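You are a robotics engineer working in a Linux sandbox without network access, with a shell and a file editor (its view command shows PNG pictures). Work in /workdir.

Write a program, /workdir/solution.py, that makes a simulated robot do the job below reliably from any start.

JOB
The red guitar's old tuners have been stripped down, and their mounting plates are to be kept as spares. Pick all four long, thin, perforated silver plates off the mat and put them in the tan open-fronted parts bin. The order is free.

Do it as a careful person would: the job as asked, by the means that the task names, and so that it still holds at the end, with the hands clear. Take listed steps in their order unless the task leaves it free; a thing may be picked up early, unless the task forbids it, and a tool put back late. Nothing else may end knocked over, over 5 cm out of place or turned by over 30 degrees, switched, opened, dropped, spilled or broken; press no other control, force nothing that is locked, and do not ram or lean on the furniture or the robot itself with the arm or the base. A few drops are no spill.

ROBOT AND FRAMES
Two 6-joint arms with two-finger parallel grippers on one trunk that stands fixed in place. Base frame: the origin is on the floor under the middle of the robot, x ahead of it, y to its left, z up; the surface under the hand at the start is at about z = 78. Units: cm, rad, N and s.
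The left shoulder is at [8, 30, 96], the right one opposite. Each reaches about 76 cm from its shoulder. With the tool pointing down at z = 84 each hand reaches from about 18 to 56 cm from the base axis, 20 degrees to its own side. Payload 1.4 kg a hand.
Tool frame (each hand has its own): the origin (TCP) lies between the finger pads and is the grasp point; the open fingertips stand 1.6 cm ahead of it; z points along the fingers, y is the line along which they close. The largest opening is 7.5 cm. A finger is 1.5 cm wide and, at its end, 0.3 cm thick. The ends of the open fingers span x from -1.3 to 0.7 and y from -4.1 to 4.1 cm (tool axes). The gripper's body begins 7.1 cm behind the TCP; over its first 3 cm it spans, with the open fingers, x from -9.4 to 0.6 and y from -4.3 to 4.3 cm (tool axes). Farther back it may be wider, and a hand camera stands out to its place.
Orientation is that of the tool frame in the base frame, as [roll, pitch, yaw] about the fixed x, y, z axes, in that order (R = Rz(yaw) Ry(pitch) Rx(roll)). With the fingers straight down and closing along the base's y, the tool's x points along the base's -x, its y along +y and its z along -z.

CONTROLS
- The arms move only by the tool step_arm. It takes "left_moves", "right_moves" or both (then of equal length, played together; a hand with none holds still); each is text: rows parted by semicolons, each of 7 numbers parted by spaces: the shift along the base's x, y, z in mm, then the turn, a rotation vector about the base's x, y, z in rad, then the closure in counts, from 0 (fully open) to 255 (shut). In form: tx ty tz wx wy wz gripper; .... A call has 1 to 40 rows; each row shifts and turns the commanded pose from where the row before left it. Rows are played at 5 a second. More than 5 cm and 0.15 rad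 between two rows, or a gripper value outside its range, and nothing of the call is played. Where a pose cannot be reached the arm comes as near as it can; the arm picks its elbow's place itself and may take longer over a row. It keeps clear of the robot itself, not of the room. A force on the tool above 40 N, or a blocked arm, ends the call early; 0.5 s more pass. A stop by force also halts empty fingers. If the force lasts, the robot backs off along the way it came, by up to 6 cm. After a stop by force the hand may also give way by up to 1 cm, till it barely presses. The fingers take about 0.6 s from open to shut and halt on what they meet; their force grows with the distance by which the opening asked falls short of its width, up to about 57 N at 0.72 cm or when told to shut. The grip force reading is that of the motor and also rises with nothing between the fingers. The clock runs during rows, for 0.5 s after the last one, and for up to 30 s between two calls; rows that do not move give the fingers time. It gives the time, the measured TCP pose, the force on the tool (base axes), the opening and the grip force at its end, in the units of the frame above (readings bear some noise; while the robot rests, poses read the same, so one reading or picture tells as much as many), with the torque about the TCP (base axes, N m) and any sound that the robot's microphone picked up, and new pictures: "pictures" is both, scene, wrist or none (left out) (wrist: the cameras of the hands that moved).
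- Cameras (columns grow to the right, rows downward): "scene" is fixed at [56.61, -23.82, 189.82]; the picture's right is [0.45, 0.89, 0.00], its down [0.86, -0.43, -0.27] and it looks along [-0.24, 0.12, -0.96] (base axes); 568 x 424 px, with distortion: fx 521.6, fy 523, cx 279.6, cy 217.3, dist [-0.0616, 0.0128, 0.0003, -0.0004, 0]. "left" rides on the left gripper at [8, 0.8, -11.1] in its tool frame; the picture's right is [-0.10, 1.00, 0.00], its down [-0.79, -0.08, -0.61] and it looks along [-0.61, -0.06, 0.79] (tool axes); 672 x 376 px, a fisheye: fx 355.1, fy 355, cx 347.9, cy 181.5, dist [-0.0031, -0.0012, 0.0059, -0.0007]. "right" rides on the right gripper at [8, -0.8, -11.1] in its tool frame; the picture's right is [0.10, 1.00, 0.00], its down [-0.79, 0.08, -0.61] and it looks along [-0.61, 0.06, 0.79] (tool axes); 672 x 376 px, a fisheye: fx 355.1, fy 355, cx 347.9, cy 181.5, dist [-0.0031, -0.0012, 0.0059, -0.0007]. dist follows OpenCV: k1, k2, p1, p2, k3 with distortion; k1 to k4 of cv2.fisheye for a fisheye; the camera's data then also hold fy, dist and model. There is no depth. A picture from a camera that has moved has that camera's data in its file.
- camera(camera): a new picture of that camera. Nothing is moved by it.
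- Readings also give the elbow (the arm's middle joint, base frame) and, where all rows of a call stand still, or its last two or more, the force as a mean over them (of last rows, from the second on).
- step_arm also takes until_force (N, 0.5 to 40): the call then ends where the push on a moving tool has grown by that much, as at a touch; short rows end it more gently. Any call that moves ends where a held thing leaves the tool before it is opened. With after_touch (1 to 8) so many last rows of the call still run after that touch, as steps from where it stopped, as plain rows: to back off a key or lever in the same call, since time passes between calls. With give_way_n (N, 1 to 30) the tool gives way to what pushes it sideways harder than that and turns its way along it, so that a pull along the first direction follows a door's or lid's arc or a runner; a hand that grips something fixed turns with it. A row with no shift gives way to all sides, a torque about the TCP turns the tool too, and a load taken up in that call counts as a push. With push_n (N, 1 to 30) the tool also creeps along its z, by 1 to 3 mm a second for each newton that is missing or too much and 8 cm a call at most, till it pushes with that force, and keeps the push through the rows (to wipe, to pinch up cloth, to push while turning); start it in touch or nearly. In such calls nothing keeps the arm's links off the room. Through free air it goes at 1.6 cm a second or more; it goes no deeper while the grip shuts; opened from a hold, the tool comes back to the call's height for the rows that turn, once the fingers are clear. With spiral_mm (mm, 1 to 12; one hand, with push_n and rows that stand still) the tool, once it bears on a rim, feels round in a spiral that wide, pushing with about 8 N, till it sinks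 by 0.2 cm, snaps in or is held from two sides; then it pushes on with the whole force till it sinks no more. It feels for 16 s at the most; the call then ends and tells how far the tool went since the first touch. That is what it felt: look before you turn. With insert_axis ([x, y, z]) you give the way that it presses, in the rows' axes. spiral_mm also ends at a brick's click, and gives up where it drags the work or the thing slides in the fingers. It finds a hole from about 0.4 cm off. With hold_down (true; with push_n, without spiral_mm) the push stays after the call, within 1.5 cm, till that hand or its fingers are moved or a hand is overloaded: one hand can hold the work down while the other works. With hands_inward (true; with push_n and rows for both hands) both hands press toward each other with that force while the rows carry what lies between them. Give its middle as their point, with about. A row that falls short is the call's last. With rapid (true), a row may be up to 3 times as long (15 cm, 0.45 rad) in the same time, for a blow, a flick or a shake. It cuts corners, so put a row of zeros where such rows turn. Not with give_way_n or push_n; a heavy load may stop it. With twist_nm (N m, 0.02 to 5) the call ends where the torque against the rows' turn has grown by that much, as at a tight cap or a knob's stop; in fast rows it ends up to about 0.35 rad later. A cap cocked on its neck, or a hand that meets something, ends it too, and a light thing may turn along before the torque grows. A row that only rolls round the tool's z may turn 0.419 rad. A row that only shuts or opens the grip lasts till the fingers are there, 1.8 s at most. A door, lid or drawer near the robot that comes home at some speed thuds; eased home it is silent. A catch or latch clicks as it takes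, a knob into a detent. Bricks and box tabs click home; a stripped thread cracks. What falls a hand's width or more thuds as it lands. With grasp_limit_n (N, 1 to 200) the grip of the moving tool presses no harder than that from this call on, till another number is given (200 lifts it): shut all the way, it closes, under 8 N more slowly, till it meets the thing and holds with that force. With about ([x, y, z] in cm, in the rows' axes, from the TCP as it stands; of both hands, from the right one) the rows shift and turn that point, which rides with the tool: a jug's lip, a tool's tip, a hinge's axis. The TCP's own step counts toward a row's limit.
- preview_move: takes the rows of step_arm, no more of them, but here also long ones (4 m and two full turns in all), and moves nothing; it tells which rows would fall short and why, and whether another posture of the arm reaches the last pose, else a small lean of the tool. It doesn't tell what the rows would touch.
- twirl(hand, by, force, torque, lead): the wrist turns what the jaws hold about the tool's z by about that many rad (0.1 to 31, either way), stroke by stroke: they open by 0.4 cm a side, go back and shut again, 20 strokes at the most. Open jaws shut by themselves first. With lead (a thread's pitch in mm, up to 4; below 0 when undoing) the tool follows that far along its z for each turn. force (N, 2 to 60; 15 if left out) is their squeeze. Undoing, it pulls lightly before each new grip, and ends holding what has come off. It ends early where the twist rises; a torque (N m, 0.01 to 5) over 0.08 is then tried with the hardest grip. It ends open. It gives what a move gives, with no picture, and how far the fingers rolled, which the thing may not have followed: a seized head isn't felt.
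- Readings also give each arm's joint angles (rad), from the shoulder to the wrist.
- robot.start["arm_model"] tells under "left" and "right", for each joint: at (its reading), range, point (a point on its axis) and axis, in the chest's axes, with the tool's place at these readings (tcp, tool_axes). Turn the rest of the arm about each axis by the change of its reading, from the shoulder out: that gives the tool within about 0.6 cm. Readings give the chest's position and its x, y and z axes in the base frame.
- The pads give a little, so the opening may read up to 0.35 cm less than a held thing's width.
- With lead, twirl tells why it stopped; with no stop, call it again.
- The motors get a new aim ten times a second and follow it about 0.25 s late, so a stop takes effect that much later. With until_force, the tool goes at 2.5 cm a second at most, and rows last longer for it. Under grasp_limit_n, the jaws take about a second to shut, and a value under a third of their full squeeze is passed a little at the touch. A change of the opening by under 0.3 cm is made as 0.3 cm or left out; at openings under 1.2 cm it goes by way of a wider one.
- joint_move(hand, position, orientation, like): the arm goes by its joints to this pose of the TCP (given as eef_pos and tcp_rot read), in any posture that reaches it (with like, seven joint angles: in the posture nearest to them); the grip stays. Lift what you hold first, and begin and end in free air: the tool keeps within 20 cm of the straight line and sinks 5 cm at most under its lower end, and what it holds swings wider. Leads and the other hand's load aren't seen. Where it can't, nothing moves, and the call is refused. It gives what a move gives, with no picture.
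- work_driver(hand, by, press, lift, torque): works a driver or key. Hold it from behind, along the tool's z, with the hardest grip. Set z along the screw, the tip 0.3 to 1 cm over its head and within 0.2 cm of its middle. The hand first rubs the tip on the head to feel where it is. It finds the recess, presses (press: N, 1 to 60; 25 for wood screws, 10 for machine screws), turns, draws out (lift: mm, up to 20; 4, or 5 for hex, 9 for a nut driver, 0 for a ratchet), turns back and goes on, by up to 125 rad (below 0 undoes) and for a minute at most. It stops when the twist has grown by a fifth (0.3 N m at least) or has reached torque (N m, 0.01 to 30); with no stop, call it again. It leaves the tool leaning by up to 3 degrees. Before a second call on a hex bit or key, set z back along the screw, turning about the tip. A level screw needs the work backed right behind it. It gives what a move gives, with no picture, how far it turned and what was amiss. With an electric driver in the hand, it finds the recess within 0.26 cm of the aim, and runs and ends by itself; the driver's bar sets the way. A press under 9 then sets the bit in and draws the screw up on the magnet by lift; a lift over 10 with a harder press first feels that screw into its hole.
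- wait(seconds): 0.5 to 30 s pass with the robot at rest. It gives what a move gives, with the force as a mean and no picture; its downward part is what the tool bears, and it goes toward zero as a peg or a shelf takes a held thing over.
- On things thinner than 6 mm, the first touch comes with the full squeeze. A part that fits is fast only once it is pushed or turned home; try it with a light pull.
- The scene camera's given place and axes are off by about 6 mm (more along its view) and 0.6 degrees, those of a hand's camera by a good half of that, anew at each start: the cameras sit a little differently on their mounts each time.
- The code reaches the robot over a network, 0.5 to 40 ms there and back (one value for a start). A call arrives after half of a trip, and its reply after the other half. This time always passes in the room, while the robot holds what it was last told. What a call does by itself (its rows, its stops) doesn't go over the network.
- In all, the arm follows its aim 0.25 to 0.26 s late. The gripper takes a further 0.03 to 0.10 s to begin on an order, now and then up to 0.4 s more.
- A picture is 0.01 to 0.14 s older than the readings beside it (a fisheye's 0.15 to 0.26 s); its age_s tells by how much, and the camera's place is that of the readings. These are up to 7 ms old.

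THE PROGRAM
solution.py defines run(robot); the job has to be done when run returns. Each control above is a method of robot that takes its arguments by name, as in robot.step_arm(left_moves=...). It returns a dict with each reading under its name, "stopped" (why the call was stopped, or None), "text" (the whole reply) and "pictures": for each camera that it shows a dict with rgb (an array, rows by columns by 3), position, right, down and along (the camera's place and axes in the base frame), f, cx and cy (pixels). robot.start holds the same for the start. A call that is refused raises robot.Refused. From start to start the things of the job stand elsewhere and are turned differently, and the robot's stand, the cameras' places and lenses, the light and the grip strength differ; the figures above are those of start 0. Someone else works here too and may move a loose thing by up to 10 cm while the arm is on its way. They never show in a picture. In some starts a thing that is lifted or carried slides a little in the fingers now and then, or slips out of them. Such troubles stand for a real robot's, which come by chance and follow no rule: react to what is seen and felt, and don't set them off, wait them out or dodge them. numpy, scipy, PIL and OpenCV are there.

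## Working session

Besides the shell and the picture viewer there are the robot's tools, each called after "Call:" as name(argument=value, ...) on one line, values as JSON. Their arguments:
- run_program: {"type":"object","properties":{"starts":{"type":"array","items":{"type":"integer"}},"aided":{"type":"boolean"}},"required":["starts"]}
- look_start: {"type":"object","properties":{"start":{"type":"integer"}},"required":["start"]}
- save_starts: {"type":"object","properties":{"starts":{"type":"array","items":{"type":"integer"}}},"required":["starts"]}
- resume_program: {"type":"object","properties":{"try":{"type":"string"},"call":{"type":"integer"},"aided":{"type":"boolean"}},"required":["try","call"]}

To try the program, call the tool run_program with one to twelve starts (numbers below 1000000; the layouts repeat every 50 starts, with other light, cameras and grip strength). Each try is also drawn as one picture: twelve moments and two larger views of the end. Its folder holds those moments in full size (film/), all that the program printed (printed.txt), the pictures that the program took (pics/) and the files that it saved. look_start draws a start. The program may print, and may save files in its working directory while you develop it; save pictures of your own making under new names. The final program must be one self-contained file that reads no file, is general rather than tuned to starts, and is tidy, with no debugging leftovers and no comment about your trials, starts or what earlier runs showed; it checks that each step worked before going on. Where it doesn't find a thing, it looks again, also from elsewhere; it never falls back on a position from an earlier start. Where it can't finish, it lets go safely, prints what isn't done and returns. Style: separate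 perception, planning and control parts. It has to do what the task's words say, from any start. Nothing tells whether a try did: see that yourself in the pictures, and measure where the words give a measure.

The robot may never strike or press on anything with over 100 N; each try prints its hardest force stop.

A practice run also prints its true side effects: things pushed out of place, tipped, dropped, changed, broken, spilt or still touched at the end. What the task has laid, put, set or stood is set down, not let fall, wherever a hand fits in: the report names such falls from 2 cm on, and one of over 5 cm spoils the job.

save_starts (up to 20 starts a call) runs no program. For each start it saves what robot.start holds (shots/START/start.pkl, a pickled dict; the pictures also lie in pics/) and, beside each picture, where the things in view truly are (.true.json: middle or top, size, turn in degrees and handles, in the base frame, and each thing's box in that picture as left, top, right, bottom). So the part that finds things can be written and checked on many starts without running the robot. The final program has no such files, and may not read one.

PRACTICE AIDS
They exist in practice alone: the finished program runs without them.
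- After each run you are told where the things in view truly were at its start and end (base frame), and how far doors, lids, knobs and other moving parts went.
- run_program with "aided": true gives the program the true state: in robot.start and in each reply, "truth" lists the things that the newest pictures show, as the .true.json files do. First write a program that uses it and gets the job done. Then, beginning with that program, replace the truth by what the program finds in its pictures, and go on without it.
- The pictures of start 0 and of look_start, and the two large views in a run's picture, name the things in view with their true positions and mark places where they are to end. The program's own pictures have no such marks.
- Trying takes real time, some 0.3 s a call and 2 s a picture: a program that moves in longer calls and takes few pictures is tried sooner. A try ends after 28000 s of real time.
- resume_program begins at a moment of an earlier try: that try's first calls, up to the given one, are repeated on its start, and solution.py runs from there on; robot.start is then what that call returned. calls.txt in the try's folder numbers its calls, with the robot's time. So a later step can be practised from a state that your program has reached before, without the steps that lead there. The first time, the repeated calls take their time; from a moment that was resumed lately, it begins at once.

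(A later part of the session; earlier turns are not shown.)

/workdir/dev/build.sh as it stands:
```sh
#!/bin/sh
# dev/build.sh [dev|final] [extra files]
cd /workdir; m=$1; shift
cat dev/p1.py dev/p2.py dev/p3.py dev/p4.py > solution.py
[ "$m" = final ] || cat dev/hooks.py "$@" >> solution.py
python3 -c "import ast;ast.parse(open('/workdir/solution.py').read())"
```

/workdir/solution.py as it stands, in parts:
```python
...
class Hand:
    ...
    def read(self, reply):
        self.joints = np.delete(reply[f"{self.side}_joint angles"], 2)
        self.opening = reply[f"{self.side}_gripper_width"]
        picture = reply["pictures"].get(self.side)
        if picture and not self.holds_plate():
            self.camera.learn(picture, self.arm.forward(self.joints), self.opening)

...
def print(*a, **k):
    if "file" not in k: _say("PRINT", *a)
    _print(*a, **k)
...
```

```bash
cd /workdir; cat dev/p3.py
```

```text
# =============================================================================
# Planning
# =============================================================================

PINCH_OPENING = 3.6
RELEASE_OPENING = 2.8
RAKE_GAP = 0.7                  # raking fingertips come down this far from the plate's edge
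LEAST_ROOM = 0.55               # between the hand and the bin, in any planned pose
LEAST_SLACK = 0.05              # see Kinematics.slacks
TRAVEL_Z = MAT_Z + BIN_TOP[2] + 2.0
NEAR_HEIGHT = 1.3               # the fingertips stop this far over the mat for a last look
RESTAGE_COST = 6.0              # of setting a plate down on the mat to take it another way
LANES = (-1.3, 1.3)             # plates are laid to either side of the bin's middle in turn
LAYING_X = 4.25                 # where a plate's middle goes, in the bin's frame

# For bending paths, the bin's walls are thickened on the side away from the hand.
BIN_FROM_OUTSIDE = np.array([[(-11.75, -7.5, -20), (11.75, 7.5, 12.5)]])
BIN_FROM_INSIDE = BIN_SOLIDS + np.array([
    [(-6, 0, -9), (0, 6, 0)], [(-6, -6, -9), (0, 0, 0)], [(-6, 0, -9), (0, 0, 0)],
    [(-6, 0, 0), (0, 0, 0)], [(0, 0, -9), (1, 0, 0)], [(0, 0, -9), (0, 0, 0)]])
BIN_AS_PIT = np.vstack([BIN_FROM_INSIDE, [[(10.95, -13.5, -9), (24, 13.5, 6.6)]]])
HAND_MARKS = np.array([FINGERTIP, CAMERA_IN_TOOL, (-9.4, 4.3, -7.1), (-9.4, -4.3, -7.1)])
WAYPOINTS = 10


def fingertips_at(pitch, roll):
    """Tool poses with the fingertips standing on the origin; leaning, they stand on a corner."""
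    foot = shift(-FINGERTIP[0] - TIP_HALF_WIDTH * np.tanh(pitch / 0.15), 0, -FINGERTIP[2])
    return turn("x", roll) @ turn("y", -pitch) @ TOOL_DOWN @ foot


def grip_pose(along, pitch, roll=0.0, end=0.0):
    """The tool's pose in a pinched plate's frame."""
    return turn("z", end) @ shift(along, 0, -PLATE_HALF[2]) @ fingertips_at(pitch, roll)


def pinched_load(plate, tool):
    """The plate's pose in the tool frame, once the fingers have squared it up between them."""
    tool = np.linalg.inv(plate) @ tool
    if tool[1, 1] < 0:
        tool = turn("z", np.pi) @ tool
    pitch = np.arctan2(-tool[2, 0], -tool[2, 2])
    along = (tool @ np.linalg.inv(fingertips_at(pitch, 0.0)))[0, 3]
    return np.linalg.inv(grip_pose(along, pitch))


def shortfall(value, wanted):
    """A cost that rises from 0 where the value is as wanted to 1 where it is zero."""
    return np.clip(1 - value / wanted, 0, None) ** 2


def room_around(bench, poses, points):
    """For each tool pose, the room between the points and the bin."""
    return box_distances(apply(np.linalg.inv(bench.bin) @ poses, points), BIN_SOLIDS).min(-1)


def lowest_z(poses, points):
    return (poses[..., 2, :3] @ points.T).min(-1) + poses[..., 2, 3]


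def densify(path, parts=3):
    """A joint path with more waypoints."""
    steps = np.linspace(0, len(path) - 1, parts * (len(path) - 1) + 1)
    return np.stack([np.interp(steps, np.arange(len(path)), q) for q in path.T], 1)


def cheapest(prices, extra_cost, patience):
    """The index and total of the best option; extra_cost(index) is only worked out as needed."""
    best, best_total = None, np.inf
    for index in np.argsort(prices)[:patience]:
        if prices[index] >= best_total:
            break
        total = prices[index] + extra_cost(index)
        if total < best_total:
            best, best_total = index, total
    return best, best_total


# ---- Ways between a low pose and the free air above the bin -----------------

def room_lacks(bench, poses, points, wanted, solids):
    """A residual for each point that has less than the wanted room at each tool pose."""
    room = box_distances(apply(np.linalg.inv(bench.bin) @ poses, points), solids)
    lack = np.clip(wanted - room, 0, None)
    return 0.1 * lack + 0.12 * lack ** 2


def smoothest_path(path, terms, rounds):
    """Levenberg-Marquardt steps on a joint path. Gives the path and its cost.

    terms(paths) gives residuals for each waypoint, and marks that are to move smoothly.
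    """
    count, probe, damping = len(path), 1e-3, 20.0
    stiffness = np.vstack([0.08 * np.diff(np.eye(count), 1, 0), 0.3 * np.diff(np.eye(count), 2, 0)])
    coupling = stiffness.T @ stiffness

    def cost_of(candidate):
        local, marks = terms(candidate[None])
        return (local ** 2).sum() + ((stiffness @ marks[0]) ** 2).sum()

    cost = cost_of(path)
    for _ in range(rounds):
        local, marks = terms(path + probe * np.vstack([np.zeros(6), np.eye(6)])[:, None])
        d_local, d_marks = (((v[1:] - v[0]) / probe).transpose(1, 0, 2) for v in (local, marks))
        hessian = np.einsum("kl,kim,ljm->kilj", coupling, d_marks, d_marks, optimize=True)
        hessian[range(count), :, range(count)] += d_local @ d_local.transpose(0, 2, 1)
        hessian = hessian.reshape(6 * count, -1)
        slope = (d_local @ local[0][..., None] + d_marks @ (coupling @ marks[0])[..., None]).ravel()
        for _ in range(9):
            step = np.linalg.solve(hessian + damping * np.eye(len(slope)), -slope).reshape(-1, 6)
            step /= max(1.0, np.abs(step).max() / 0.12)     # no leaps through walls
            gain = cost - cost_of(path + step)
            damping = max(5.0, damping * (0.4 if gain > 0 else 5.0))
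            if gain > 0:
                path, cost = path + step, cost - gain
                break
        if gain < 0.002 * cost:
            break
    return path, cost


def bend_climb(arm, start, points, crowding, start_misses):
    """A smooth joint path from near `start` until all points are at travel height, and its cost.

    crowding(poses) gives the residuals that keep the path clear of things, and
    start_misses(poses) those that its first pose is held by.
    """
    rise = np.linspace(0, max(TRAVEL_Z - lowest_z(start, points), 0.5), WAYPOINTS)
    path = np.clip(arm.joints_for(shift(z=rise) @ start), arm.low + 0.15, arm.high - 0.15)

    def terms(paths, caution):
        poses = arm.true_pose(paths)
        tight = np.clip(0.2 - arm.slacks(paths), 0, None)
        first = start_misses(poses[:, 0])
        ends = np.zeros(paths.shape[:2] + first.shape[-1:])
        ends[:, 0] = first
        ends[:, -1, 0] = 3 * np.clip(TRAVEL_Z - lowest_z(poses[:, -1], points), 0, None)
        return (np.concatenate([caution * crowding(poses), 40 * tight ** 2, ends], -1),
                apply(poses, HAND_MARKS).reshape(*paths.shape[:2], -1))

    path, _ = smoothest_path(path, lambda paths: terms(paths, 0.0), 5)
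    return smoothest_path(path, lambda paths: terms(paths, 1.0), 40)


def plan_climb(arm, bench, start, points):
    """A joint path from this very pose up to travel height, or None."""
    if lowest_z(start, points) >= TRAVEL_Z - 0.5:
        return arm.joints_for(start[None])
    held_at = apply(start, HAND_MARKS[:3])
    path, _ = bend_climb(
        arm, start, points, lambda poses: room_lacks(bench, poses, points, 2.5, BIN_FROM_OUTSIDE),
        lambda poses: 10 * (apply(poses, HAND_MARKS[:3]) - held_at).reshape(len(poses), -1))
    room = room_around(bench, arm.true_pose(densify(path)), points)
    clear = room.min() >= min(LEAST_ROOM, room[0]) - 0.2 and arm.slacks(path[1:]).min() > 0.02
    return path if clear else None


def plan_crossing(arm, first, last, points):
    """A joint path between two postures at travel height that doesn't sag on the way."""
    share = np.linspace(0, 1, 17)[:, None]
    floor = min(TRAVEL_Z, lowest_z(arm.true_pose(np.array([first, last])), points).min()) - 0.3
    for arch in np.arange(0, 0.7, 0.03):
        path = first + share * (last - first) - arch * np.sin(np.pi * share) * np.eye(6)[1]
        if lowest_z(arm.true_pose(path), points).min() >= floor:
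            break
    return path


# ---- Laying a plate in the bin ----------------------------------------------

@dataclass
class Laying:
    """Tool poses in the bin's frame, from resting the plate on the floor up to travel height."""
    way: np.ndarray
    cost: float


def plan_laying(arm, bench, load, lane=0.0):
    """How to lay the plate held at `load` (tool frame) in the free front of the bin, or None."""
    hand, plate = hand_points(RELEASE_OPENING), apply(load, PLATE_POINTS)
    points = np.vstack([hand, plate])
    plate_room = np.minimum(np.linspace(0.7, 4.0, WAYPOINTS), 1.6)[:, None]
    to_bin = np.linalg.inv(bench.bin)

    def crowding(poses):
        return np.concatenate([room_lacks(bench, poses, hand, 2.2, BIN_FROM_INSIDE),
                               3 * room_lacks(bench, poses, plate, plate_room, BIN_AS_PIT)], -1)

    def misses(poses):
        lying = to_bin @ poses @ load
        return np.stack([
            4 * (lowest_z(lying, PLATE_POINTS) - BIN_FLOOR), 1.6 * (lying[:, 0, 3] - LAYING_X),
            0.3 * (lying[:, 1, 3] - lane), 9 * lying[:, 2, 0], 2 * lying[:, 2, 1],
            1.5 * lying[:, 1, 0]], -1)

    best = None
    for end in (0, np.pi):
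        rest = bench.bin @ flat_pose(LAYING_X, lane, BIN_FLOOR + PLATE_HALF[2], end) \
            @ np.linalg.inv(load)
        if arm.slacks(arm.joints_for(rest))[5] < -0.3:
            continue
        path, cost = bend_climb(arm, rest, points, crowding, misses)
        poses = arm.true_pose(densify(path))
        lying = to_bin @ poses[0] @ load
        possible = (arm.slacks(path).min() >= LEAST_SLACK / 2
                    and room_around(bench, poses, hand).min() >= LEAST_ROOM
                    and room_around(bench, poses, plate).min() >= 0.2
                    and lying[2, 3] - BIN_FLOOR < 1.6 and 2.5 < lying[0, 3] < 6.0
                    and abs(lying[1, 3]) < 4.0 and cost < 12.0
                    and lowest_z(poses[-1], points) > TRAVEL_Z - 0.7)
        if possible and (best is None or cost < best.cost):
            best = Laying(to_bin @ arm.true_pose(path), cost)
    return best


def choose_laying(arm, bench, load, laid):
    """A laying in the next lane, else wherever there is one, or None."""
    lane = LANES[laid % len(LANES)]
    layings = (plan_laying(arm, bench, load, y) for y in (lane, 0.0, -lane))
    return next(filter(None, layings), None)


def laying_cost(arm, bench, along, pitch):
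    key = arm.side, along, pitch
    if key not in bench.layings:
        laying = plan_laying(arm, bench, np.linalg.inv(grip_pose(along, pitch)))
        bench.layings[key] = laying.cost if laying else np.inf
    return bench.layings[key]


# ---- Going down to the mat --------------------------------------------------

ALONGS = (-3.6, -1.8, 0.0, 1.8, 3.6)            # between the plate's notches
PITCHES = np.radians((-16, -8, 0, 8, 16, 25, 33, 40))


@dataclass
class Touch:
    """A hand's way down to a plate's place on the mat. Tool poses are in that plate's frame."""
    side: str
    plate: np.ndarray
    opening: float
    down: np.ndarray            # with the fingertips on the mat
    way: np.ndarray             # from just over that, up to travel height
    cost: float
    slide: np.ndarray = None    # for raking: how the fingertips then move


def standing_costs(arm, bench, poses, opening, others, wanted_room=2.5):
    """What speaks against each of these poses with the fingertips on the mat; inf rules it out."""
    costs = np.full(len(poses), np.inf)
    slack = np.minimum(arm.slack_at(poses), arm.slack_at(shift(z=NEAR_HEIGHT) @ poses))
    usable = (slack >= LEAST_SLACK) & (lowest_z(poses, PALM_POINTS) > MAT_Z + 1.5)
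    if not usable.any():
        return costs
    poses, points = poses[usable], hand_points(opening)
    room = room_around(bench, poses, points)
    placed = apply(poses, points)
    crowding = shortfall(on_map(bench.bulky_room, placed), 2.0) * (placed[..., 2] < MAT_Z + 5.5)
    cost = (4 * shortfall(slack[usable], 0.22) + 14 * shortfall(room, wanted_room)
            + 6 * crowding.max(1))
    tips = placed[:, points[:, 2] > 0.5]
    for other in others:
        gap = box_distances(apply(np.linalg.inv(other), tips), np.array([(-PLATE_HALF, PLATE_HALF)]))
        cost += 5 * shortfall(gap.min(1), 0.8)
    costs[usable] = np.where(room >= LEAST_ROOM, cost, np.inf)
    return costs


def way_up(arm, bench, down, points):
    """Tool poses from just over a pose on the mat up to travel height, or None."""
    path = plan_climb(arm, bench, shift(z=NEAR_HEIGHT) @ down, points)
    return None if path is None else arm.true_pose(path)


def choose_touch(arms, bench, plates, downs, opening, prices, onward_cost):
    """The cheapest of these options that has a clear way down. prices is arms by options."""
    plates, found = np.broadcast_to(plates, downs.shape), {}

    def extra_cost(index):
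        arm, option = arms[index // len(downs)], index % len(downs)
        total = prices.flat[index] + onward_cost(arm, option)
        if total >= min((touch.cost for touch in found.values()), default=np.inf):
            return np.inf
        load = np.linalg.inv(downs[option]) if opening else None
        way = way_up(arm, bench, plates[option] @ downs[option], hand_points(opening, load))
        if way is None:
            return np.inf
        found[index] = Touch(arm.side, plates[option], opening, downs[option],
                             np.linalg.inv(plates[option]) @ way, total)
        return total - prices.flat[index]

    index, _ = cheapest(prices.ravel(), extra_cost, 400)
    return (None, None) if index is None else (found[index], index % len(downs))


def repeat_costs(arm, poses, failures):
    """A cost for resembling poses at which this arm has come away empty."""
    costs = np.zeros(len(poses))
    for side, pose in failures:
        apart = np.linalg.norm(poses[:, :3] - pose[:3], axis=1) @ (1.5, 1.5, 1.5, 0.3)
        costs += 2.5 * np.exp(-apart ** 2 / 2) * (side == arm.side)
    return costs


def plan_pinch(arms, bench, plate, others, failures=()):
    """The best way to pinch this plate with its onward way in mind, or None."""
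    along, pitch, roll, end = grid(ALONGS, PITCHES, np.radians((-4, 0, 4)), (0, np.pi))
    grips = grip_pose(along, pitch, roll, end)
    manner = 0.3 * (along / 3.6) ** 2 + 0.8 * ((pitch - 0.15) / 0.5) ** 4 + 7 * np.abs(roll)
    prices = np.array([manner + standing_costs(arm, bench, plate @ grips, PINCH_OPENING, others)
                       + repeat_costs(arm, plate @ grips, failures) for arm in arms])
    touch, _ = choose_touch(
        arms, bench, plate, grips, PINCH_OPENING, prices,
        lambda arm, k: min(laying_cost(arm, bench, along[k], pitch[k]), RESTAGE_COST))
    return touch


def lying_costs(bench, plates, others):
    """What speaks against leaving a plate at each of these places; inf rules it out."""
    spine = apply(plates, np.c_[np.linspace(-5.5, 5.5, 6), np.zeros((6, 2))])
    bare = on_map(bench.bare_room, spine).min(-1)
    gap = box_distances(apply(np.linalg.inv(bench.bin), spine), BIN_FROM_OUTSIDE).min(-1)
    for other in others:
        box = np.array([(-PLATE_HALF, PLATE_HALF)])
        gap = np.minimum(gap, box_distances(apply(np.linalg.inv(other), spine), box).min(-1))
    costs = 6 * shortfall(bare, 3.0) + 4 * shortfall(gap, 5.0)
    return np.where(gap > 1.5, costs, np.inf)


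def pushed(contact, direction, length):
    """Where a plate ends, in its own frame, that a fingertip pushes straight at one point."""
    gyration, yaw = PLATE_HALF[0] ** 2 / 3, 0.0
    for _ in range(10):
        x, y, _ = turn("z", yaw)[:3, :3] @ contact
        yaw += length / 10 * (x * direction[1] - y * direction[0]) / (gyration + x * x + y * y)
    return shift(*(contact + length * direction)) @ turn("z", yaw) @ shift(*-contact)


def plan_rake(arms, bench, plate, others, failures=()):
    """The best way to slide this plate with shut fingertips, to where it can be pinched."""
    strokes = [(np.array([along, -way * PLATE_HALF[1], 0]), np.array([0, way, 0]), length)
               for along in (-3.6, 0, 3.6) for way in (1, -1) for length in (3.5, 6.0)]
    strokes += [(np.array([-way * PLATE_HALF[0], 0, 0]), np.array([way, 0, 0]), length)
                for way in (1, -1) for length in (4.0, 8.0)]
    results = plate @ np.array([pushed(*stroke) for stroke in strokes])
    result_costs, pinch_costs = lying_costs(bench, results, others), {}

    def onward_cost(_, option):
        k = which[option]
        if k not in pinch_costs:
            pinch = plan_pinch(arms, bench, results[k], others)
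            pinch_costs[k] = pinch.cost if pinch else 20 + 2 * reach_of(arms, results[k])
        return pinch_costs[k]

    which, heading, pitch, roll = grid(
        np.flatnonzero(result_costs < np.inf), np.arange(16) * np.pi / 8,
        np.radians((-26, -14, 0, 14, 28, 40)), np.radians((-22, -12, 0, 12, 22)))
    which = which.astype(int)
    if not len(which):
        return None
    contact, direction, length = (np.array(values)[which] for values in zip(*strokes))
    stances = turn("z", heading) @ fingertips_at(pitch, roll)
    tips = apply(stances, hand_points(0.0)[hand_points(0.0)[:, 2] > 0.5])
    ahead = np.where(tips[..., 2] < 0.6, (tips * direction[:, None]).sum(-1), 0).max(1)
    back = (RAKE_GAP + ahead)[:, None] * direction
    downs = shift(*(contact - back - (0, 0, PLATE_HALF[2])).T) @ stances
    slides = (length + RAKE_GAP + 0.25)[:, None] * direction
    manner = (3.0 + result_costs[which] + 0.08 * length + 0.15 * np.abs(contact[:, 0])
              + (pitch / 0.6) ** 2 + (roll / 0.4) ** 2)
    prices = np.array([
        manner + repeat_costs(arm, plate @ downs, failures) + np.maximum(*(
            standing_costs(arm, bench, plate @ poses, 0.0, others, 1.5)
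            for poses in (downs, shift(*slides.T) @ downs))) for arm in arms])
    touch, option = choose_touch(arms, bench, plate, downs, 0.0, prices, onward_cost)
    return touch and replace(touch, slide=slides[option])


def reach_of(arms, plate):
    """How far the plate lies from the nearer shoulder, as a share of an arm's length."""
    return min(np.linalg.norm(plate[:3, 3] - arm.base) for arm in arms) / 76


def plan_next(arms, bench, failures):
    """The easiest next thing to do with any plate on the mat, or None."""
    def best(planner):
        touches = [planner(arms, bench, plate, bench.plates[:k] + bench.plates[k + 1:], failures)
                   for k, plate in enumerate(bench.plates)]
        return min(filter(None, touches), key=lambda touch: touch.cost, default=None)

    pinch = best(plan_pinch)
    rake = best(plan_rake) if pinch is None or pinch.cost > 6.5 else None
    return min(filter(None, (pinch, rake)), key=lambda touch: touch.cost, default=None)


def plan_staging(arms, arm, bench, load):
    """Where to set the held plate down on the mat, so that it can be taken better, or None."""
    x, y, yaw = grid(np.arange(26, 62, 3), np.arange(-45, 46, 3), np.arange(24) * np.pi / 12)
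    places = flat_pose(x, y, PLATE_Z, yaw)
    grip = np.linalg.inv(load)
    prices = 2 * lying_costs(bench, places, bench.plates)
    prices += 0.04 * np.linalg.norm(places[:, :3, 3] - bench.bin[:3, 3], axis=1)
    usable = (prices < 4.0) & (arm.slack_at(places @ grip) >= LEAST_SLACK)
    places, prices = places[usable], prices[usable]

    next_grips = sorted(((laying_cost(other, bench, along, pitch), k, along, pitch)
                         for k, other in enumerate(arms) for along in ALONGS for pitch in PITCHES))
    outlook = np.full(len(places), 2 * RESTAGE_COST)
    for cost, k, along, pitch in next_grips[:8]:
        for end in (0, np.pi):
            poses = places @ grip_pose(along, pitch, 0, end)
            outlook = np.minimum(outlook, cost + 4 * shortfall(arms[k].slack_at(poses), 0.22))
    prices = prices + 4 * shortfall(arm.slack_at(places @ grip), 0.22) + outlook
    chosen = np.argsort(prices)[:300]
    places, outlook = places[chosen], outlook[chosen]
    prices = prices[chosen] + standing_costs(arm, bench, places @ grip, RELEASE_OPENING, bench.plates)

    def onward_cost(_, option):
        pinch = plan_pinch(arms, bench, places[option], bench.plates)
        return max((pinch.cost if pinch else 25.0) - outlook[option] - 1.5, 0.0)

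    touch, _ = choose_touch([arm], bench, places, np.broadcast_to(grip, places.shape),
                            RELEASE_OPENING, prices[None], onward_cost)
    return touch


# ---- Looking with a hand's camera -------------------------------------------

def in_sight(poses, points):
    """For each tool pose, which points its camera has in view beside the fingers."""
    x, y, z = np.moveaxis(apply(np.linalg.inv(poses), points) - CAMERA_IN_TOOL, -1, 0)
    ahead, aside = np.arctan2(-x, z), np.abs(np.arctan2(y, np.hypot(x, z)))
    return (ahead > 0.25) & (ahead < np.minimum(0.42 + 0.7 * aside, 0.9)) & (aside < 0.65)


def plan_look(arm, bench, subjects):
    """The posture, above all things, from which the camera sees most of these sets of points."""
    x, y, z, heading, pitch = grid(np.arange(24, 66, 5), np.arange(-50, 51, 6), TRAVEL_Z + np.array(
        (3, 8)), np.arange(-6, 7) * np.pi / 8, (-0.2, 0.05, 0.3, 0.55))
    poses = flat_pose(x, y, z, heading) @ fingertips_at(pitch, 0.0)
    poses = poses[arm.slack_at(poses) > 0.15]
    sights = [in_sight(poses, points) for points in subjects]

    def worth(index):
        eye = apply(poses[index], CAMERA_IN_TOOL[None])[0]
        total = 0.0
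        for points, sight in zip(subjects, sights):
            seen = sight[index] & ((points[:, 2] > MAT_Z + 1) | ~meets_bin(bench.bin, eye, points))
            total += np.sqrt(seen @ np.clip(30 / np.linalg.norm(points - eye, axis=1), 0, 1) ** 2
                             / len(points))
        return total

    promising = np.argsort(-sum(np.sqrt(sight.mean(1)) for sight in sights))[:400]
    joints = arm.joints_for(poses[promising])
    strain = 0.15 * np.abs(joints[:, 5]) + 0.2 * np.abs(joints[:, 4] - np.pi / 2)
    return joints[np.argmax([worth(index) for index in promising] - strain)]


def landmarks(bench):
    """Points on the bin's rim and on each plate."""
    rim = apply(bench.bin, BIN_EDGES[0][BIN_EDGES[0][:, 2] > BIN_LIP][::4])
    return [rim, rim] + [apply(plate, PLATE_EDGES[0][::12]) for plate in bench.plates]


def search_areas(bench):
    """Patches of the mat around the bin; those that the scene camera sees worst come first."""
    areas, misses = [], []
    for distance in (5.0, 17.0):
        for angle in np.arange(8) * np.pi / 4:
            rim = (BIN_TOP[:2] + distance) * (np.cos(angle), np.sin(angle))
            middle = apply(bench.bin, np.array([[*rim, 0.2]]))
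            points = middle + grid((-4, -2, 0, 2, 4), (-4, -2, 0, 2, 4), [0]).T
            points = points[(np.abs(apply(np.linalg.inv(bench.bin), points)) > BIN_TOP).any(1)]
            unseen = (meets_bin(bench.bin, bench.view.camera[:3, 3], points)
                      | (sample(bench.view.open, bench.view.project(points)) < 0.9))
            if 18 < middle[0, 0] < 75:
                areas.append(points)
                misses.append(unseen.mean() - 0.01 * distance)
    return [areas[k] for k in np.argsort(misses)[::-1]]
```

```bash
cd /workdir; cat dev/p4.py; cat dev/hooks.py; cat dev/brief.sh
```

```text
# =============================================================================
# Control
# =============================================================================

JOINT_FRICTION = np.array([0.003, 0.011, 0.009, 0.006, 0.006, 0.005])   # how far each joint trails
JOINT_SAG = np.array([0.0, 0.002, -0.007, 0.002, 0.0, 0.0])
PARKED = np.array([-1.4, 0.1, 1.7, 0.85, np.pi / 2, 0.0])       # swung outward, clear of the bench
ASIDE = np.array([-0.3, 0.25, 1.6, 0.95, np.pi / 2, 0.0])       # out of view, but over the mat
LOOKOUTS = np.array([(swing, 0.2, 0.9, 1.45, np.pi / 2, 0.0) for swing in (0.3, -0.2)])
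FAST, CAREFUL, SLOW = (3.0, 0.12), (1.2, 0.06), (0.5, 0.03)     # cm and rad a row
LONGEST_ROW = (4.5, 0.14)
ROWS_PER_CALL = 40
HELD_WIDTHS = (1.4, 2.1)
MOST_ROUNDS = 30


class Setback(Exception):
    """A step didn't work, so the hand withdraws and the bench is looked at anew."""


class Hand:
    """Moves one arm and its fingers, and keeps track of where they truly are."""

    def __init__(self, robot, side):
        self.robot, self.side = robot, side
        self.arm, self.camera = Kinematics(robot.start, side), HandCamera()
        self.read(robot.start)
        self.command = self.last_look = self.joints
        self.asked_opening = self.opening
        self.load = None            # the held plate's pose in the tool frame
        self.located = False        # whether a look has shown how the arm's readings err
        self.setbacks = 0           # in a row

    def read(self, reply):
        self.joints = np.delete(reply[f"{self.side}_joint angles"], 2)
        self.opening = reply[f"{self.side}_gripper_width"]
        picture = reply["pictures"].get(self.side)
        if picture and not self.holds_plate():
            self.camera.learn(picture, self.arm.forward(self.joints), self.opening)

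    @property
    def pose(self):
        return self.arm.true_pose(self.joints)

    @property
    def points(self):
        return hand_points(self.opening, self.load)

    @property
    def height(self):
        """How far the lowest point of the hand or its load is over the mat."""
        return lowest_z(self.pose, self.points) - MAT_Z

    @property
    def lead(self):
        """How far the command is ahead of the joints, of what friction can hold back."""
        limit = 1.6 * JOINT_FRICTION
        return np.clip(self.command - self.joints - JOINT_SAG, -limit, limit)

    def holds_plate(self):
        return HELD_WIDTHS[0] < self.opening < HELD_WIDTHS[1]

    # ---- Moving -------------------------------------------------------------

    def rows_for(self, commands):
        """The text of the rows that lead from the present command through these."""
        closure = round(255 * (1 - min(self.asked_opening / FULL_OPENING, 1)))
        poses = self.arm.forward(np.vstack([self.command, commands]))
        steps = [step_between(*pair) * (10, 10, 10, 1, 1, 1) for pair in zip(poses, poses[1:])]
        return "; ".join(" ".join(f"{value:.5f}" for value in step) + f" {closure}"
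                         for step in steps)

    def play(self, commands, **options):
        """Plays a row for each of these joint commands, or more where one would be too long."""
        path = np.vstack([self.command, np.clip(commands, self.arm.low, self.arm.high - 0.005)])
        counts = self.row_counts(path, LONGEST_ROW).astype(int) + 1
        commands = np.vstack([np.linspace(first, last, count + 1)[1:]
                              for first, last, count in zip(path, path[1:], counts)])
        for start in range(0, len(commands), ROWS_PER_CALL):
            part = commands[start:start + ROWS_PER_CALL]
            reply = self.robot.step_arm(**{f"{self.side}_moves": self.rows_for(part)}, **options)
            self.read(reply)
            trouble = reply["stopped"]
            if not trouble and np.abs(part[-1] - self.joints).max() > 0.12:
                trouble = "the arm fell short of its aim"
            self.command = self.joints if trouble else part[-1]
            if self.load is not None and not self.holds_plate():
                self.load, trouble = None, "the plate has left the fingers"
            if trouble:
                raise Setback(trouble)
        return reply

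    def row_counts(self, path, pace):
        """How many rows, at this pace, each step of a joint path is worth."""
        poses = self.arm.forward(path)
        return np.array([max(np.divide(gap_between(*pair), pace))
                         for pair in zip(poses, poses[1:])])

    def follow(self, path, pace):
        """Goes through these joint readings, aiming ahead by as much as friction holds back."""
        path = densify(np.vstack([self.joints, path]), 8)
        progress = np.r_[0, np.cumsum(self.row_counts(path, pace) + 1e-6)]
        stops = np.linspace(0, progress[-1], int(progress[-1]) + 2)
        path = np.stack([np.interp(stops, progress, q) for q in path.T], 1)
        lead, commands = self.lead, []
        for joints, move in zip(path[1:], np.diff(path, axis=0)):
            lead = np.clip(lead + 3 * move, np.minimum(lead, -JOINT_FRICTION),
                           np.maximum(lead, JOINT_FRICTION))
            commands.append(joints + JOINT_SAG + lead)
        self.play(commands)

    def go(self, poses, pace):
        self.follow(self.arm.joints_for(np.reshape(poses, (-1, 4, 4))), pace)

    def rebase(self):
        """In free air the command must lie near the readings, whatever rows have fallen short."""
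        self.command = self.joints + JOINT_SAG + self.lead

    def cross_to(self, joints):
        """Goes to a posture through the free air above the bin."""
        self.rebase()
        if np.abs(joints - self.joints).max() > 0.03:
            self.follow(plan_crossing(self.arm, self.joints, joints, self.points), FAST)

    def aim_further(self, pose):
        """Adds what the tool lacks of this pose to the command, to get past friction."""
        self.play([self.command + self.arm.joints_for(pose) - self.joints])

    def settle(self, pose):
        """Brings the tool to this pose as nearly as friction lets it."""
        tips = shift(*FINGERTIP)
        for count in range(6):
            distance, angle = gap_between(self.pose @ tips, pose @ tips)
            if distance < 0.22 and angle < 0.025:
                return
            if count < 2:
                self.go(pose, SLOW)
            else:
                self.aim_further(pose)
        if gap_between(self.pose @ tips, pose @ tips)[0] > 0.8:
            raise Setback("the fingertips don't come to their place")

    def press_down(self, expected_drop):
        """Lowers the tool until it bears lightly on something, about this far below."""
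        start = self.pose
        self.go([shift(z=-share * expected_drop) @ start for share in (0.5, 1.0)], SLOW)
        for _ in range(7):
            before = self.pose
            self.aim_further(shift(z=-0.4) @ before)
            is_low = start[2, 3] - before[2, 3] > expected_drop - 0.7
            if is_low and before[2, 3] - self.pose[2, 3] < 0.17:
                return
        if start[2, 3] - self.pose[2, 3] > expected_drop + 1.5:
            raise Setback("nothing was felt under the hand")

    def sweep(self, slide):
        """Slides the fingertips over the mat; eases off if they stick, and presses if they rise."""
        start, length = self.pose, np.linalg.norm(slide)
        done, depth = 0.0, 0.4
        for _ in range(int(length) + 2):
            aim = min(done + 2.0, length + 1.2)
            self.go(shift(z=-depth) @ shift(*slide * aim / length) @ start, SLOW)
            moved = apply(self.pose - start, FINGERTIP[None])[0]
            done = moved @ slide / length
            if done > length - 0.2:
                return
            depth += max(moved[2] - 0.2, 0.0) - 0.4 * max(aim - done - 0.6, 0.0)

    def set_opening(self, opening):
        self.asked_opening = opening
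        self.play([self.command] * 3)

    # ---- Looking ------------------------------------------------------------

    def take_views(self):
        """Holds still in free air, and gives this hand's view and the scene camera's."""
        pictures = self.play([self.command] * 2, pictures="both")["pictures"]
        self.rebase()
        tool = self.arm.forward(self.joints)
        return (self.camera.view(pictures[self.side], tool, self.opening, self.load),
                View(pictures["scene"]))

    def look(self, bench):
        """Makes sure that the bin is in its place, corrects the arm's error, and gives the fit."""
        view, scene = self.take_views()
        if bin_has_moved(bench, scene):
            raise Setback("the bin has been moved")
        travel = np.clip(np.abs(self.joints - self.last_look).max(), 0.15, 1.0)
        self.arm.covariance = self.arm.covariance + travel * np.diag(self.arm.ERROR_DRIFT ** 2)
        self.last_look = self.joints
        overlay = locate_hand(view, self.arm, self.joints, bench)
        if overlay.convincing():
            self.arm.error = self.arm.error + overlay.change
            self.arm.covariance = overlay.covariance
            view.camera, self.located = overlay.camera, True
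        return overlay


class Job:
    """Takes the plates one by one, with both hands parked and a new survey between the steps."""

    def __init__(self, robot):
        self.robot = robot
        self.hands = {side: Hand(robot, side) for side in ("left", "right")}
        self.arms = [hand.arm for hand in self.hands.values()]
        self.bench = self.bin_hint = None
        self.laid = 0
        self.failures = []          # (side, tool pose) of touches that got no plate into the bin
        self.way_out = None         # the tool poses by which the working hand came down

    # ---- The job as a whole -------------------------------------------------

    def run(self):
        """Does the job. Gives None, or the reason why it isn't finished."""
        for hand in self.hands.values():
            self.attempt(self.rise, hand)
        for hand in self.hands.values():
            if self.survey_thoroughly():
                self.attempt(self.calibrate, hand)
        for round_number in itertools.count():
            if not self.survey_thoroughly():
                return "the bin can't be found"
            if not self.bench.plates and self.laid >= PLATE_COUNT:
                return None
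            if round_number == MOST_ROUNDS:
                return "too many attempts have failed"
            touch = plan_next(self.arms, self.bench, self.failures)
            if touch is None and self.laid + len(self.bench.plates) < PLATE_COUNT:
                self.search()
                touch = plan_next(self.arms, self.bench, self.failures)
            if touch is None:
                return "no hand gets at the rest" if self.bench.plates else "no more are found"
            self.work_on(touch)

    def work_on(self, touch):
        hand, laid_before = self.hands[touch.side], self.laid
        worked = self.attempt(self.fetch if touch.slide is None else self.rake, hand, touch)
        if self.laid == laid_before:
            self.failures.append((touch.side, touch.plate @ touch.down))
        hand.setbacks = 0 if worked else hand.setbacks + 1
        if hand.setbacks >= 3 and self.survey():
            self.attempt(self.calibrate, hand)

    def attempt(self, step, hand, *arguments):
        """Runs a step, then parks the hand, whatever came of it. Tells whether the step worked."""
        try:
            step(hand, *arguments)
            return True
        except (Setback, self.robot.Refused) as setback:
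            print(f"{hand.side} hand: {setback}")
            return False
        finally:
            self.withdraw(hand)

    def withdraw(self, hand):
        """Lets go of any plate on the mat or in the bin, climbs out and parks."""
        for _ in range(4):
            try:
                if hand.load is not None:
                    self.set_down_anyhow(hand)
                self.climb_out(hand)
                hand.cross_to(PARKED)
                return
            except (Setback, self.robot.Refused) as setback:
                print(f"{hand.side} hand, withdrawing: {setback}")

    def rise(self, hand):
        hand.asked_opening = PINCH_OPENING
        hand.go(shift(z=max(TRAVEL_Z - MAT_Z + 1.5 - hand.height, 0.0)) @ hand.pose, FAST)

    # ---- Looking ------------------------------------------------------------

    def survey(self):
        """Renews the bench from a scene picture, and tells whether that showed the bin."""
        bench = survey(View(self.robot.camera(camera="scene")["pictures"]["scene"]), self.bin_hint)
        if bench:
            self.bench, self.bin_hint = bench, bench.bin
        return bench is not None

    def survey_thoroughly(self):
        """Like survey(), but the hands' cameras help to find the bin where it doesn't show."""
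        for posture, hand in itertools.product(LOOKOUTS, self.hands.values()):
            if self.survey():
                return True
            self.attempt(self.look_for_bin, hand, posture)
        return self.survey()

    def look_for_bin(self, hand, posture):
        hand.cross_to(posture)
        self.bin_hint = find_bin(hand.take_views()[0])

    def calibrate(self, hand):
        """Finds out afresh how this arm's readings err, from a good view of the bench."""
        hand.arm.forget_error()
        hand.located, hand.setbacks = False, 0
        subjects = landmarks(self.bench)
        for choice in (subjects, subjects[:1] + subjects[2::2], subjects[:1] + subjects[3::2]):
            hand.cross_to(plan_look(hand.arm, self.bench, choice))
            if hand.look(self.bench).convincing():
                return
        raise Setback("its camera doesn't show the bench as expected")

    def search(self):
        """Looks around the bin with the hands' cameras until one finds a plate."""
        known = len(self.bench.plates)
        for area in search_areas(self.bench):
            self.attempt(self.inspect, self.hands["left" if area[:, 1].mean() > 0 else "right"], area)
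            if len(self.bench.plates) > known:
                return

    def inspect(self, hand, area):
        hand.cross_to(plan_look(hand.arm, self.bench, [area] * 4 + landmarks(self.bench)[:1]))
        for plate in find_plates(hand.look(self.bench).view, self.bench.bin):
            if all(gap_between(plate, other)[0] > 2.0 for other in self.bench.plates):
                self.bench.plates.append(plate)

    def track_plate(self, hand, index):
        """Takes a look, and updates the plate that the hand is going for. Gives its pose."""
        overlay = hand.look(self.bench)
        outline = overlay.outlines[1 + index]
        if outline.in_view >= 25 and outline.support < 0.45:
            raise Setback("the plate isn't where it was")
        if overlay.convincing():
            self.bench.plates[index] = outline.found
        elif overlay.in_view() >= 40 or not hand.located:
            raise Setback("the bench doesn't look as it did")
        return self.bench.plates[index]

    # ---- Steps --------------------------------------------------------------

    def go_down(self, hand, touch):
        """Brings the fingertips onto the mat at the plate, following it by the hand's camera."""
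        index = next(k for k, plate in enumerate(self.bench.plates)
                     if np.allclose(plate, touch.plate))
        hand.asked_opening = touch.opening
        hand.cross_to(hand.arm.joints_for(touch.plate @ touch.way[-1]))
        heights = touch.way[:, 2, 3] - touch.way[0, 2, 3]
        hover = max(1, np.argmin(np.abs(heights - 4.5)))
        for stretch in (slice(hover, None), slice(hover)):
            self.way_out = self.track_plate(hand, index) @ touch.way
            hand.go(self.way_out[stretch][::-1], CAREFUL)
        self.way_out = self.track_plate(hand, index) @ touch.way
        hand.settle(self.way_out[0])
        hand.press_down(hand.height)
        return self.bench.plates.pop(index)

    def climb_out(self, hand):
        """Goes back up to travel height by the way that the hand came down."""
        if self.way_out is not None:
            above = self.way_out[self.way_out[:, 2, 3] > hand.pose[2, 3] + 0.3]
            if len(above):
                hand.go(above, CAREFUL)
            self.way_out = None

    def rake(self, hand, touch):
        """Slides a plate along the mat with shut fingertips."""
        slide = self.go_down(hand, touch)[:3, :3] @ touch.slide
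        try:
            hand.sweep(slide)
        finally:
            way = way_up(hand.arm, self.bench, shift(*-0.05 * slide) @ hand.pose, hand.points)
            self.way_out = self.way_out if way is None else way

    def fetch(self, hand, touch):
        """Pinches a plate, and lays it in the bin or, if this grip won't do, nearer to hand."""
        plate = self.go_down(hand, touch)
        hand.set_opening(0.0)
        if not hand.holds_plate():
            hand.set_opening(PINCH_OPENING)
            raise Setback("the fingers closed without the plate")
        hand.load = pinched_load(plate, hand.pose)
        self.climb_out(hand)
        laying = choose_laying(hand.arm, self.bench, hand.load, self.laid)
        cost = laying.cost if laying else np.inf
        staging = cost > RESTAGE_COST + 1.0 and plan_staging(self.arms, hand.arm, self.bench,
                                                             hand.load)
        if staging and staging.cost < cost + 2.0:
            self.stage(hand, staging)
        elif laying:
            self.lay(hand, laying)
        else:
            raise Setback("there is no way into the bin with this grip")

    def carry_to(self, hand, way):
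        """Carries the plate to the top of a way down, and takes a look there."""
        hand.cross_to(hand.arm.joints_for(way[-1]))
        hand.look(self.bench)
        self.way_out = way

    def lay(self, hand, laying):
        """Lays the held plate on the bin's floor, or on the plates that lie there."""
        way = self.bench.bin @ laying.way
        self.carry_to(hand, way)
        heights = lowest_z(way, hand.points) - MAT_Z - BIN_FLOOR
        hand.go([*way[heights > 2.6][::-1], shift(z=2.0) @ way[0]], CAREFUL)
        stack = 2 * PLATE_HALF[2] * min(self.laid // len(LANES), 1)
        self.laid += 1              # from here on, the plate ends in the bin even if it slips
        self.put_down(hand, hand.height - BIN_FLOOR - stack)

    def stage(self, hand, touch):
        """Sets the held plate down at a chosen place on the mat."""
        self.carry_to(hand, touch.plate @ touch.way)
        hand.go(self.way_out[::-1], CAREFUL)
        self.put_down(hand, hand.height)

    def put_down(self, hand, drop):
        hand.press_down(drop)
        hand.load = None
        hand.set_opening(RELEASE_OPENING)
        hand.go(shift(z=1.2) @ hand.pose, SLOW)

    def set_down_anyhow(self, hand):
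        """Sets a held plate down after a setback: right there if it is low, else on free mat."""
        if hand.height > 2.5:
            self.climb_out(hand)
            hand.cross_to(ASIDE)
            self.survey()
            staging = plan_staging(self.arms, hand.arm, self.bench, hand.load)
            if staging:
                self.stage(hand, staging)
                return
            self.way_out = hand.pose[None]
        self.put_down(hand, hand.height)


def run(robot):
    job = Job(robot)
    trouble = job.run()
    if trouble:
        print(f"Not done: {job.laid} of {PLATE_COUNT} plates were laid in the bin, and {trouble}.")
    else:
        print("All four plates were laid in the bin, and none is left on the mat.")


# ---- dev hooks --------------------------------------------------------------
import pickle as _pickle, time as _time
np.set_printoptions(precision=2, suppress=True, linewidth=220)
_log = open("log.txt", "w"); _looks = []; _state = {"t": 0, "truth": None, "calls": 0}
def _say(*a): print("%5.1f #%d" % (_state["t"], _state["calls"]), *a, file=_log, flush=True)
_print = print
def _wrap(cls, name, after=None, before=None):
    inner = getattr(cls, name)
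    def outer(self, *a, **k):
        if before: before(self, *a, **k)
        r = inner(self, *a, **k)
        if after: after(self, r, *a, **k)
        return r
    setattr(cls, name, outer)
def _read(self, r, reply):
    _state["t"] = reply["t"]; _state["reply"] = reply
    if reply.get("stopped"): _say("STOP", reply["text"][:300].replace("\n", " / "), reply["stopped"])
    elif "short" in reply["text"] or "reach" in reply["text"]: _say("TEXT", [l for l in reply["text"].split("\n") if "short" in l or "reach" in l])
_wrap(Hand, "read", _read)
def _look(self, r, bench, *a):
    ov, taken = r, _state["reply"]["pictures"]
    d = step_between(self.arm.true_pose(self.joints, self.arm.error - ov.change * ov.convincing()), self.arm.true_pose(self.joints, self.arm.error + ov.change * (not ov.convincing())))
    _say("look%d" % len(_looks), self.side[0], "h%.1f" % self.height, "OK" if ov.convincing() else "BAD", "d", d[:3], "%.1f" % np.degrees(np.linalg.norm(d[3:])), "surp %.1f" % np.linalg.norm(ov.state), "mount", self.camera.SHIFTS[np.argmax(self.camera.scores)],
         *["%s%d:%.2f" % ("B" if t.is_bin else "", t.in_view, t.support) for t in ov.outlines if t.in_view])
    im = ov.view.lens["rgb"][:, :, ::-1].copy()
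    for t in ov.outlines:
        for u in t.edges(ov.view, ov.camera, t.found, ov.bin_pose)[1]: cv2.circle(im, tuple(int(round(x)) for x in u), 1, (0, 0, 255), -1)
    cv2.imwrite("look%02d.jpg" % len(_looks), im)
    _looks.append(dict(side=self.side, pictures=taken, joints=self.joints, opening=self.opening, load=self.load, error=self.arm.error.copy(), cov=self.arm.covariance.copy(), change=ov.change, ok=ov.convincing(),
                       bin=bench.bin, plates=[t.pose for t in ov.outlines[1:]], truth=_state["reply"].get("truth")))
_wrap(Hand, "look", _look)
def _rebase(self):
    off = self.command - self.joints - JOINT_SAG - self.lead
    if np.abs(off).max() > 0.006: _say("rebase", off * 100)
_wrap(Hand, "rebase", None, _rebase)
_moved = bin_has_moved
def bin_has_moved(bench, view):
    before, now = (seen.from_above(seen.tan - np.median(seen.tan), MAT_Z + BIN_LIP) for seen in (bench.view, view))
    near = np.linalg.norm(map_points(MAT_Z) - bench.bin[:3, 3], axis=-1) < 28
    area = ((now > TAN_LEVEL + 0.08) & (cv2.dilate(filled(before > TAN_LEVEL, 3), disc(2)) == 0) & near).sum() * MAP_CELL ** 2
    if area > 0.3: _say("FRESH %.1f" % area)
    return _moved(bench, view)
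def _tip(h): return apply(h.pose, FINGERTIP[None])[0]
_wrap(Hand, "settle", lambda s, r, pose: _say("settled", _tip(s) - apply(pose, FINGERTIP[None])[0], "%.1f" % np.degrees(gap_between(s.pose, pose)[1])))
_wrap(Hand, "press_down", lambda s, r, d: _say("pressed h%.2f" % s.height, "over %.2f" % (s.pose[2, 3] - s.arm.true_pose(s.command - JOINT_SAG)[2, 3]), "slid", (_tip(s) - _state["tip"])[:2], "F", _state["reply"][s.side + "_ft_force"]),
      lambda s, d: _state.update(tip=_tip(s)))
_wrap(Hand, "set_opening", lambda s, r, o: _say("opening", o, s.opening))
def _survey(self, r):
    _say("survey", r and self.bench.bin[:2, 3], r and "%.0f" % np.degrees(yaw_of(self.bench.bin)), r and [(*p[:2, 3].round(1).tolist(), round(np.degrees(yaw_of(p)))) for p in self.bench.plates], "laid", self.laid)
_wrap(Job, "survey", _survey)
def _touch(self, hand, t):
    d = t.down; tip = apply(d, FINGERTIP[None])[0]
    _say("TOUCH", t.side, "rake %s" % t.slide[:2] if t.slide is not None else "", "plate", t.plate[:2, 3], "cost %.1f" % t.cost, "at", tip[:2] * np.sign(d[1, 1]), "pitch %.0f roll %.0f" % (np.degrees(np.arctan2(-d[2, 0], -d[2, 2])), np.degrees(d[2, 1])),
         "room %.1f slack %.2f" % (room_around(self.bench, t.plate @ t.way, hand_points(t.opening)).min(), hand.arm.slack_at(t.plate @ d)))
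_wrap(Job, "go_down", None, _touch); _wrap(Job, "stage", None, lambda s, h, t: (_say("STAGE"), _touch(s, h, t)))
_wrap(Job, "lay", None, lambda s, h, l: _say("LAY cost %.1f room %.1f" % (l.cost, room_around(s.bench, s.bench.bin @ l.way, hand_points(RELEASE_OPENING)).min()), "at", (l.way[0] @ h.load)[:3, 3]))
def print(*a, **k):
    if "file" not in k: _say("PRINT", *a)
    _print(*a, **k)
_run = run
def run(robot):
    t0 = _time.process_time()
    class Counted:
        start, Refused = robot.start, robot.Refused
        def __getattr__(self, name):
            def call(**k):
                _state["calls"] += 1
                return getattr(robot, name)(**k)
            return call
    try: _run(Counted())
    finally:
        _pickle.dump(_looks, open("looks.pkl", "wb")); _say("cpu %.0f" % (_time.process_time() - t0))
_trace = open("trace.txt", "w")
def _played(self, r, *a, **k):
    c = apply(self.arm.true_pose(self.command - JOINT_SAG), FINGERTIP[None])[0]
    _print("%5.1f #%d" % (_state["t"], _state["calls"]), self.side[0], "tip", _tip(self), "cmd-tip", c - _tip(self), "dq", (self.command - self.joints) * 100, "q", self.joints, "F", _state["reply"][self.side + "_ft_force"], file=_trace, flush=True)
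_wrap(Hand, "play", _played)
#!/bin/sh
# short view of a run's logs
for d in /workdir/runs/$1*; do echo "== $d"; grep -E "TOUCH|STAGE|PRINT|BAD|FRESH|TEXT|LAY|cpu" $d/log.txt | cut -c1-${2:-140}; done
```

```bash
cd /workdir; cp -r dev /tmp/dev_backup_ctx5; dev/build.sh final; awk 'length > 100 {print FILENAME": "FNR": "length": "$0}' dev/p[1-4].py; python3 -m pyflakes solution.py 2>&1 | head; python3 - <<'E'
import ast,re
src=open('/workdir/solution.py').read()
t=ast.parse(src)
names=set()
for n in ast.walk(t):
    if isinstance(n,(ast.FunctionDef,ast.ClassDef)): names.add(n.name)
    if isinstance(n,ast.Name) and isinstance(n.ctx,ast.Store): names.add(n.id)
    if isinstance(n,ast.Attribute) and isinstance(n.ctx,ast.Store): names.add(n.attr)
    if isinstance(n,ast.arg): names.add(n.arg)
    if isinstance(n,ast.alias): names.add(n.asname or n.name)
for n in sorted(names):
    if len(re.findall(r'\b'+re.escape(n)+r'\b',src))<2: print("unused",n)
E
```

```text
dev/p2.py: 338: 101:         sample(detail, view.project(apply(bin_pose, grid(x, np.arange(-5, 5, 0.3), [1.5]).T))).mean()
dev/p2.py: 363: 101:             strip_mean(paleness, yaw, 0, across, 1.6, 0.45) for across in (1.45, 0.45, -0.45, -1.45))
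dev/p2.py: 389: 101:     return details[0] @ details[1] / (np.linalg.norm(details[0]) * np.linalg.norm(details[1]) + 1e-6)
dev/p2.py: 409: 103:     return x < 2 * PLATE_HALF[0] - 2.0 and y < PLATE_HALF[1] and abs(first[:, 0] @ second[:, 0]) > 0.98
dev/p2.py: 437: 104:         is_glare = any(cv2.pointPolygonTest(hull, cell_of(plate[:3, 3]), False) > 0 for plate in plates)
dev/p3.py: 265: 101:         gap = box_distances(apply(np.linalg.inv(other), tips), np.array([(-PLATE_HALF, PLATE_HALF)]))
dev/p3.py: 417: 102:     prices = prices[chosen] + standing_costs(arm, bench, places @ grip, RELEASE_OPENING, bench.plates)
dev/p4.py: 309: 102:             self.attempt(self.inspect, self.hands["left" if area[:, 1].mean() > 0 else "right"], area)
python3.13: No module named pyflakes
unused least_squares
unused minimize
unused yaw_of
```

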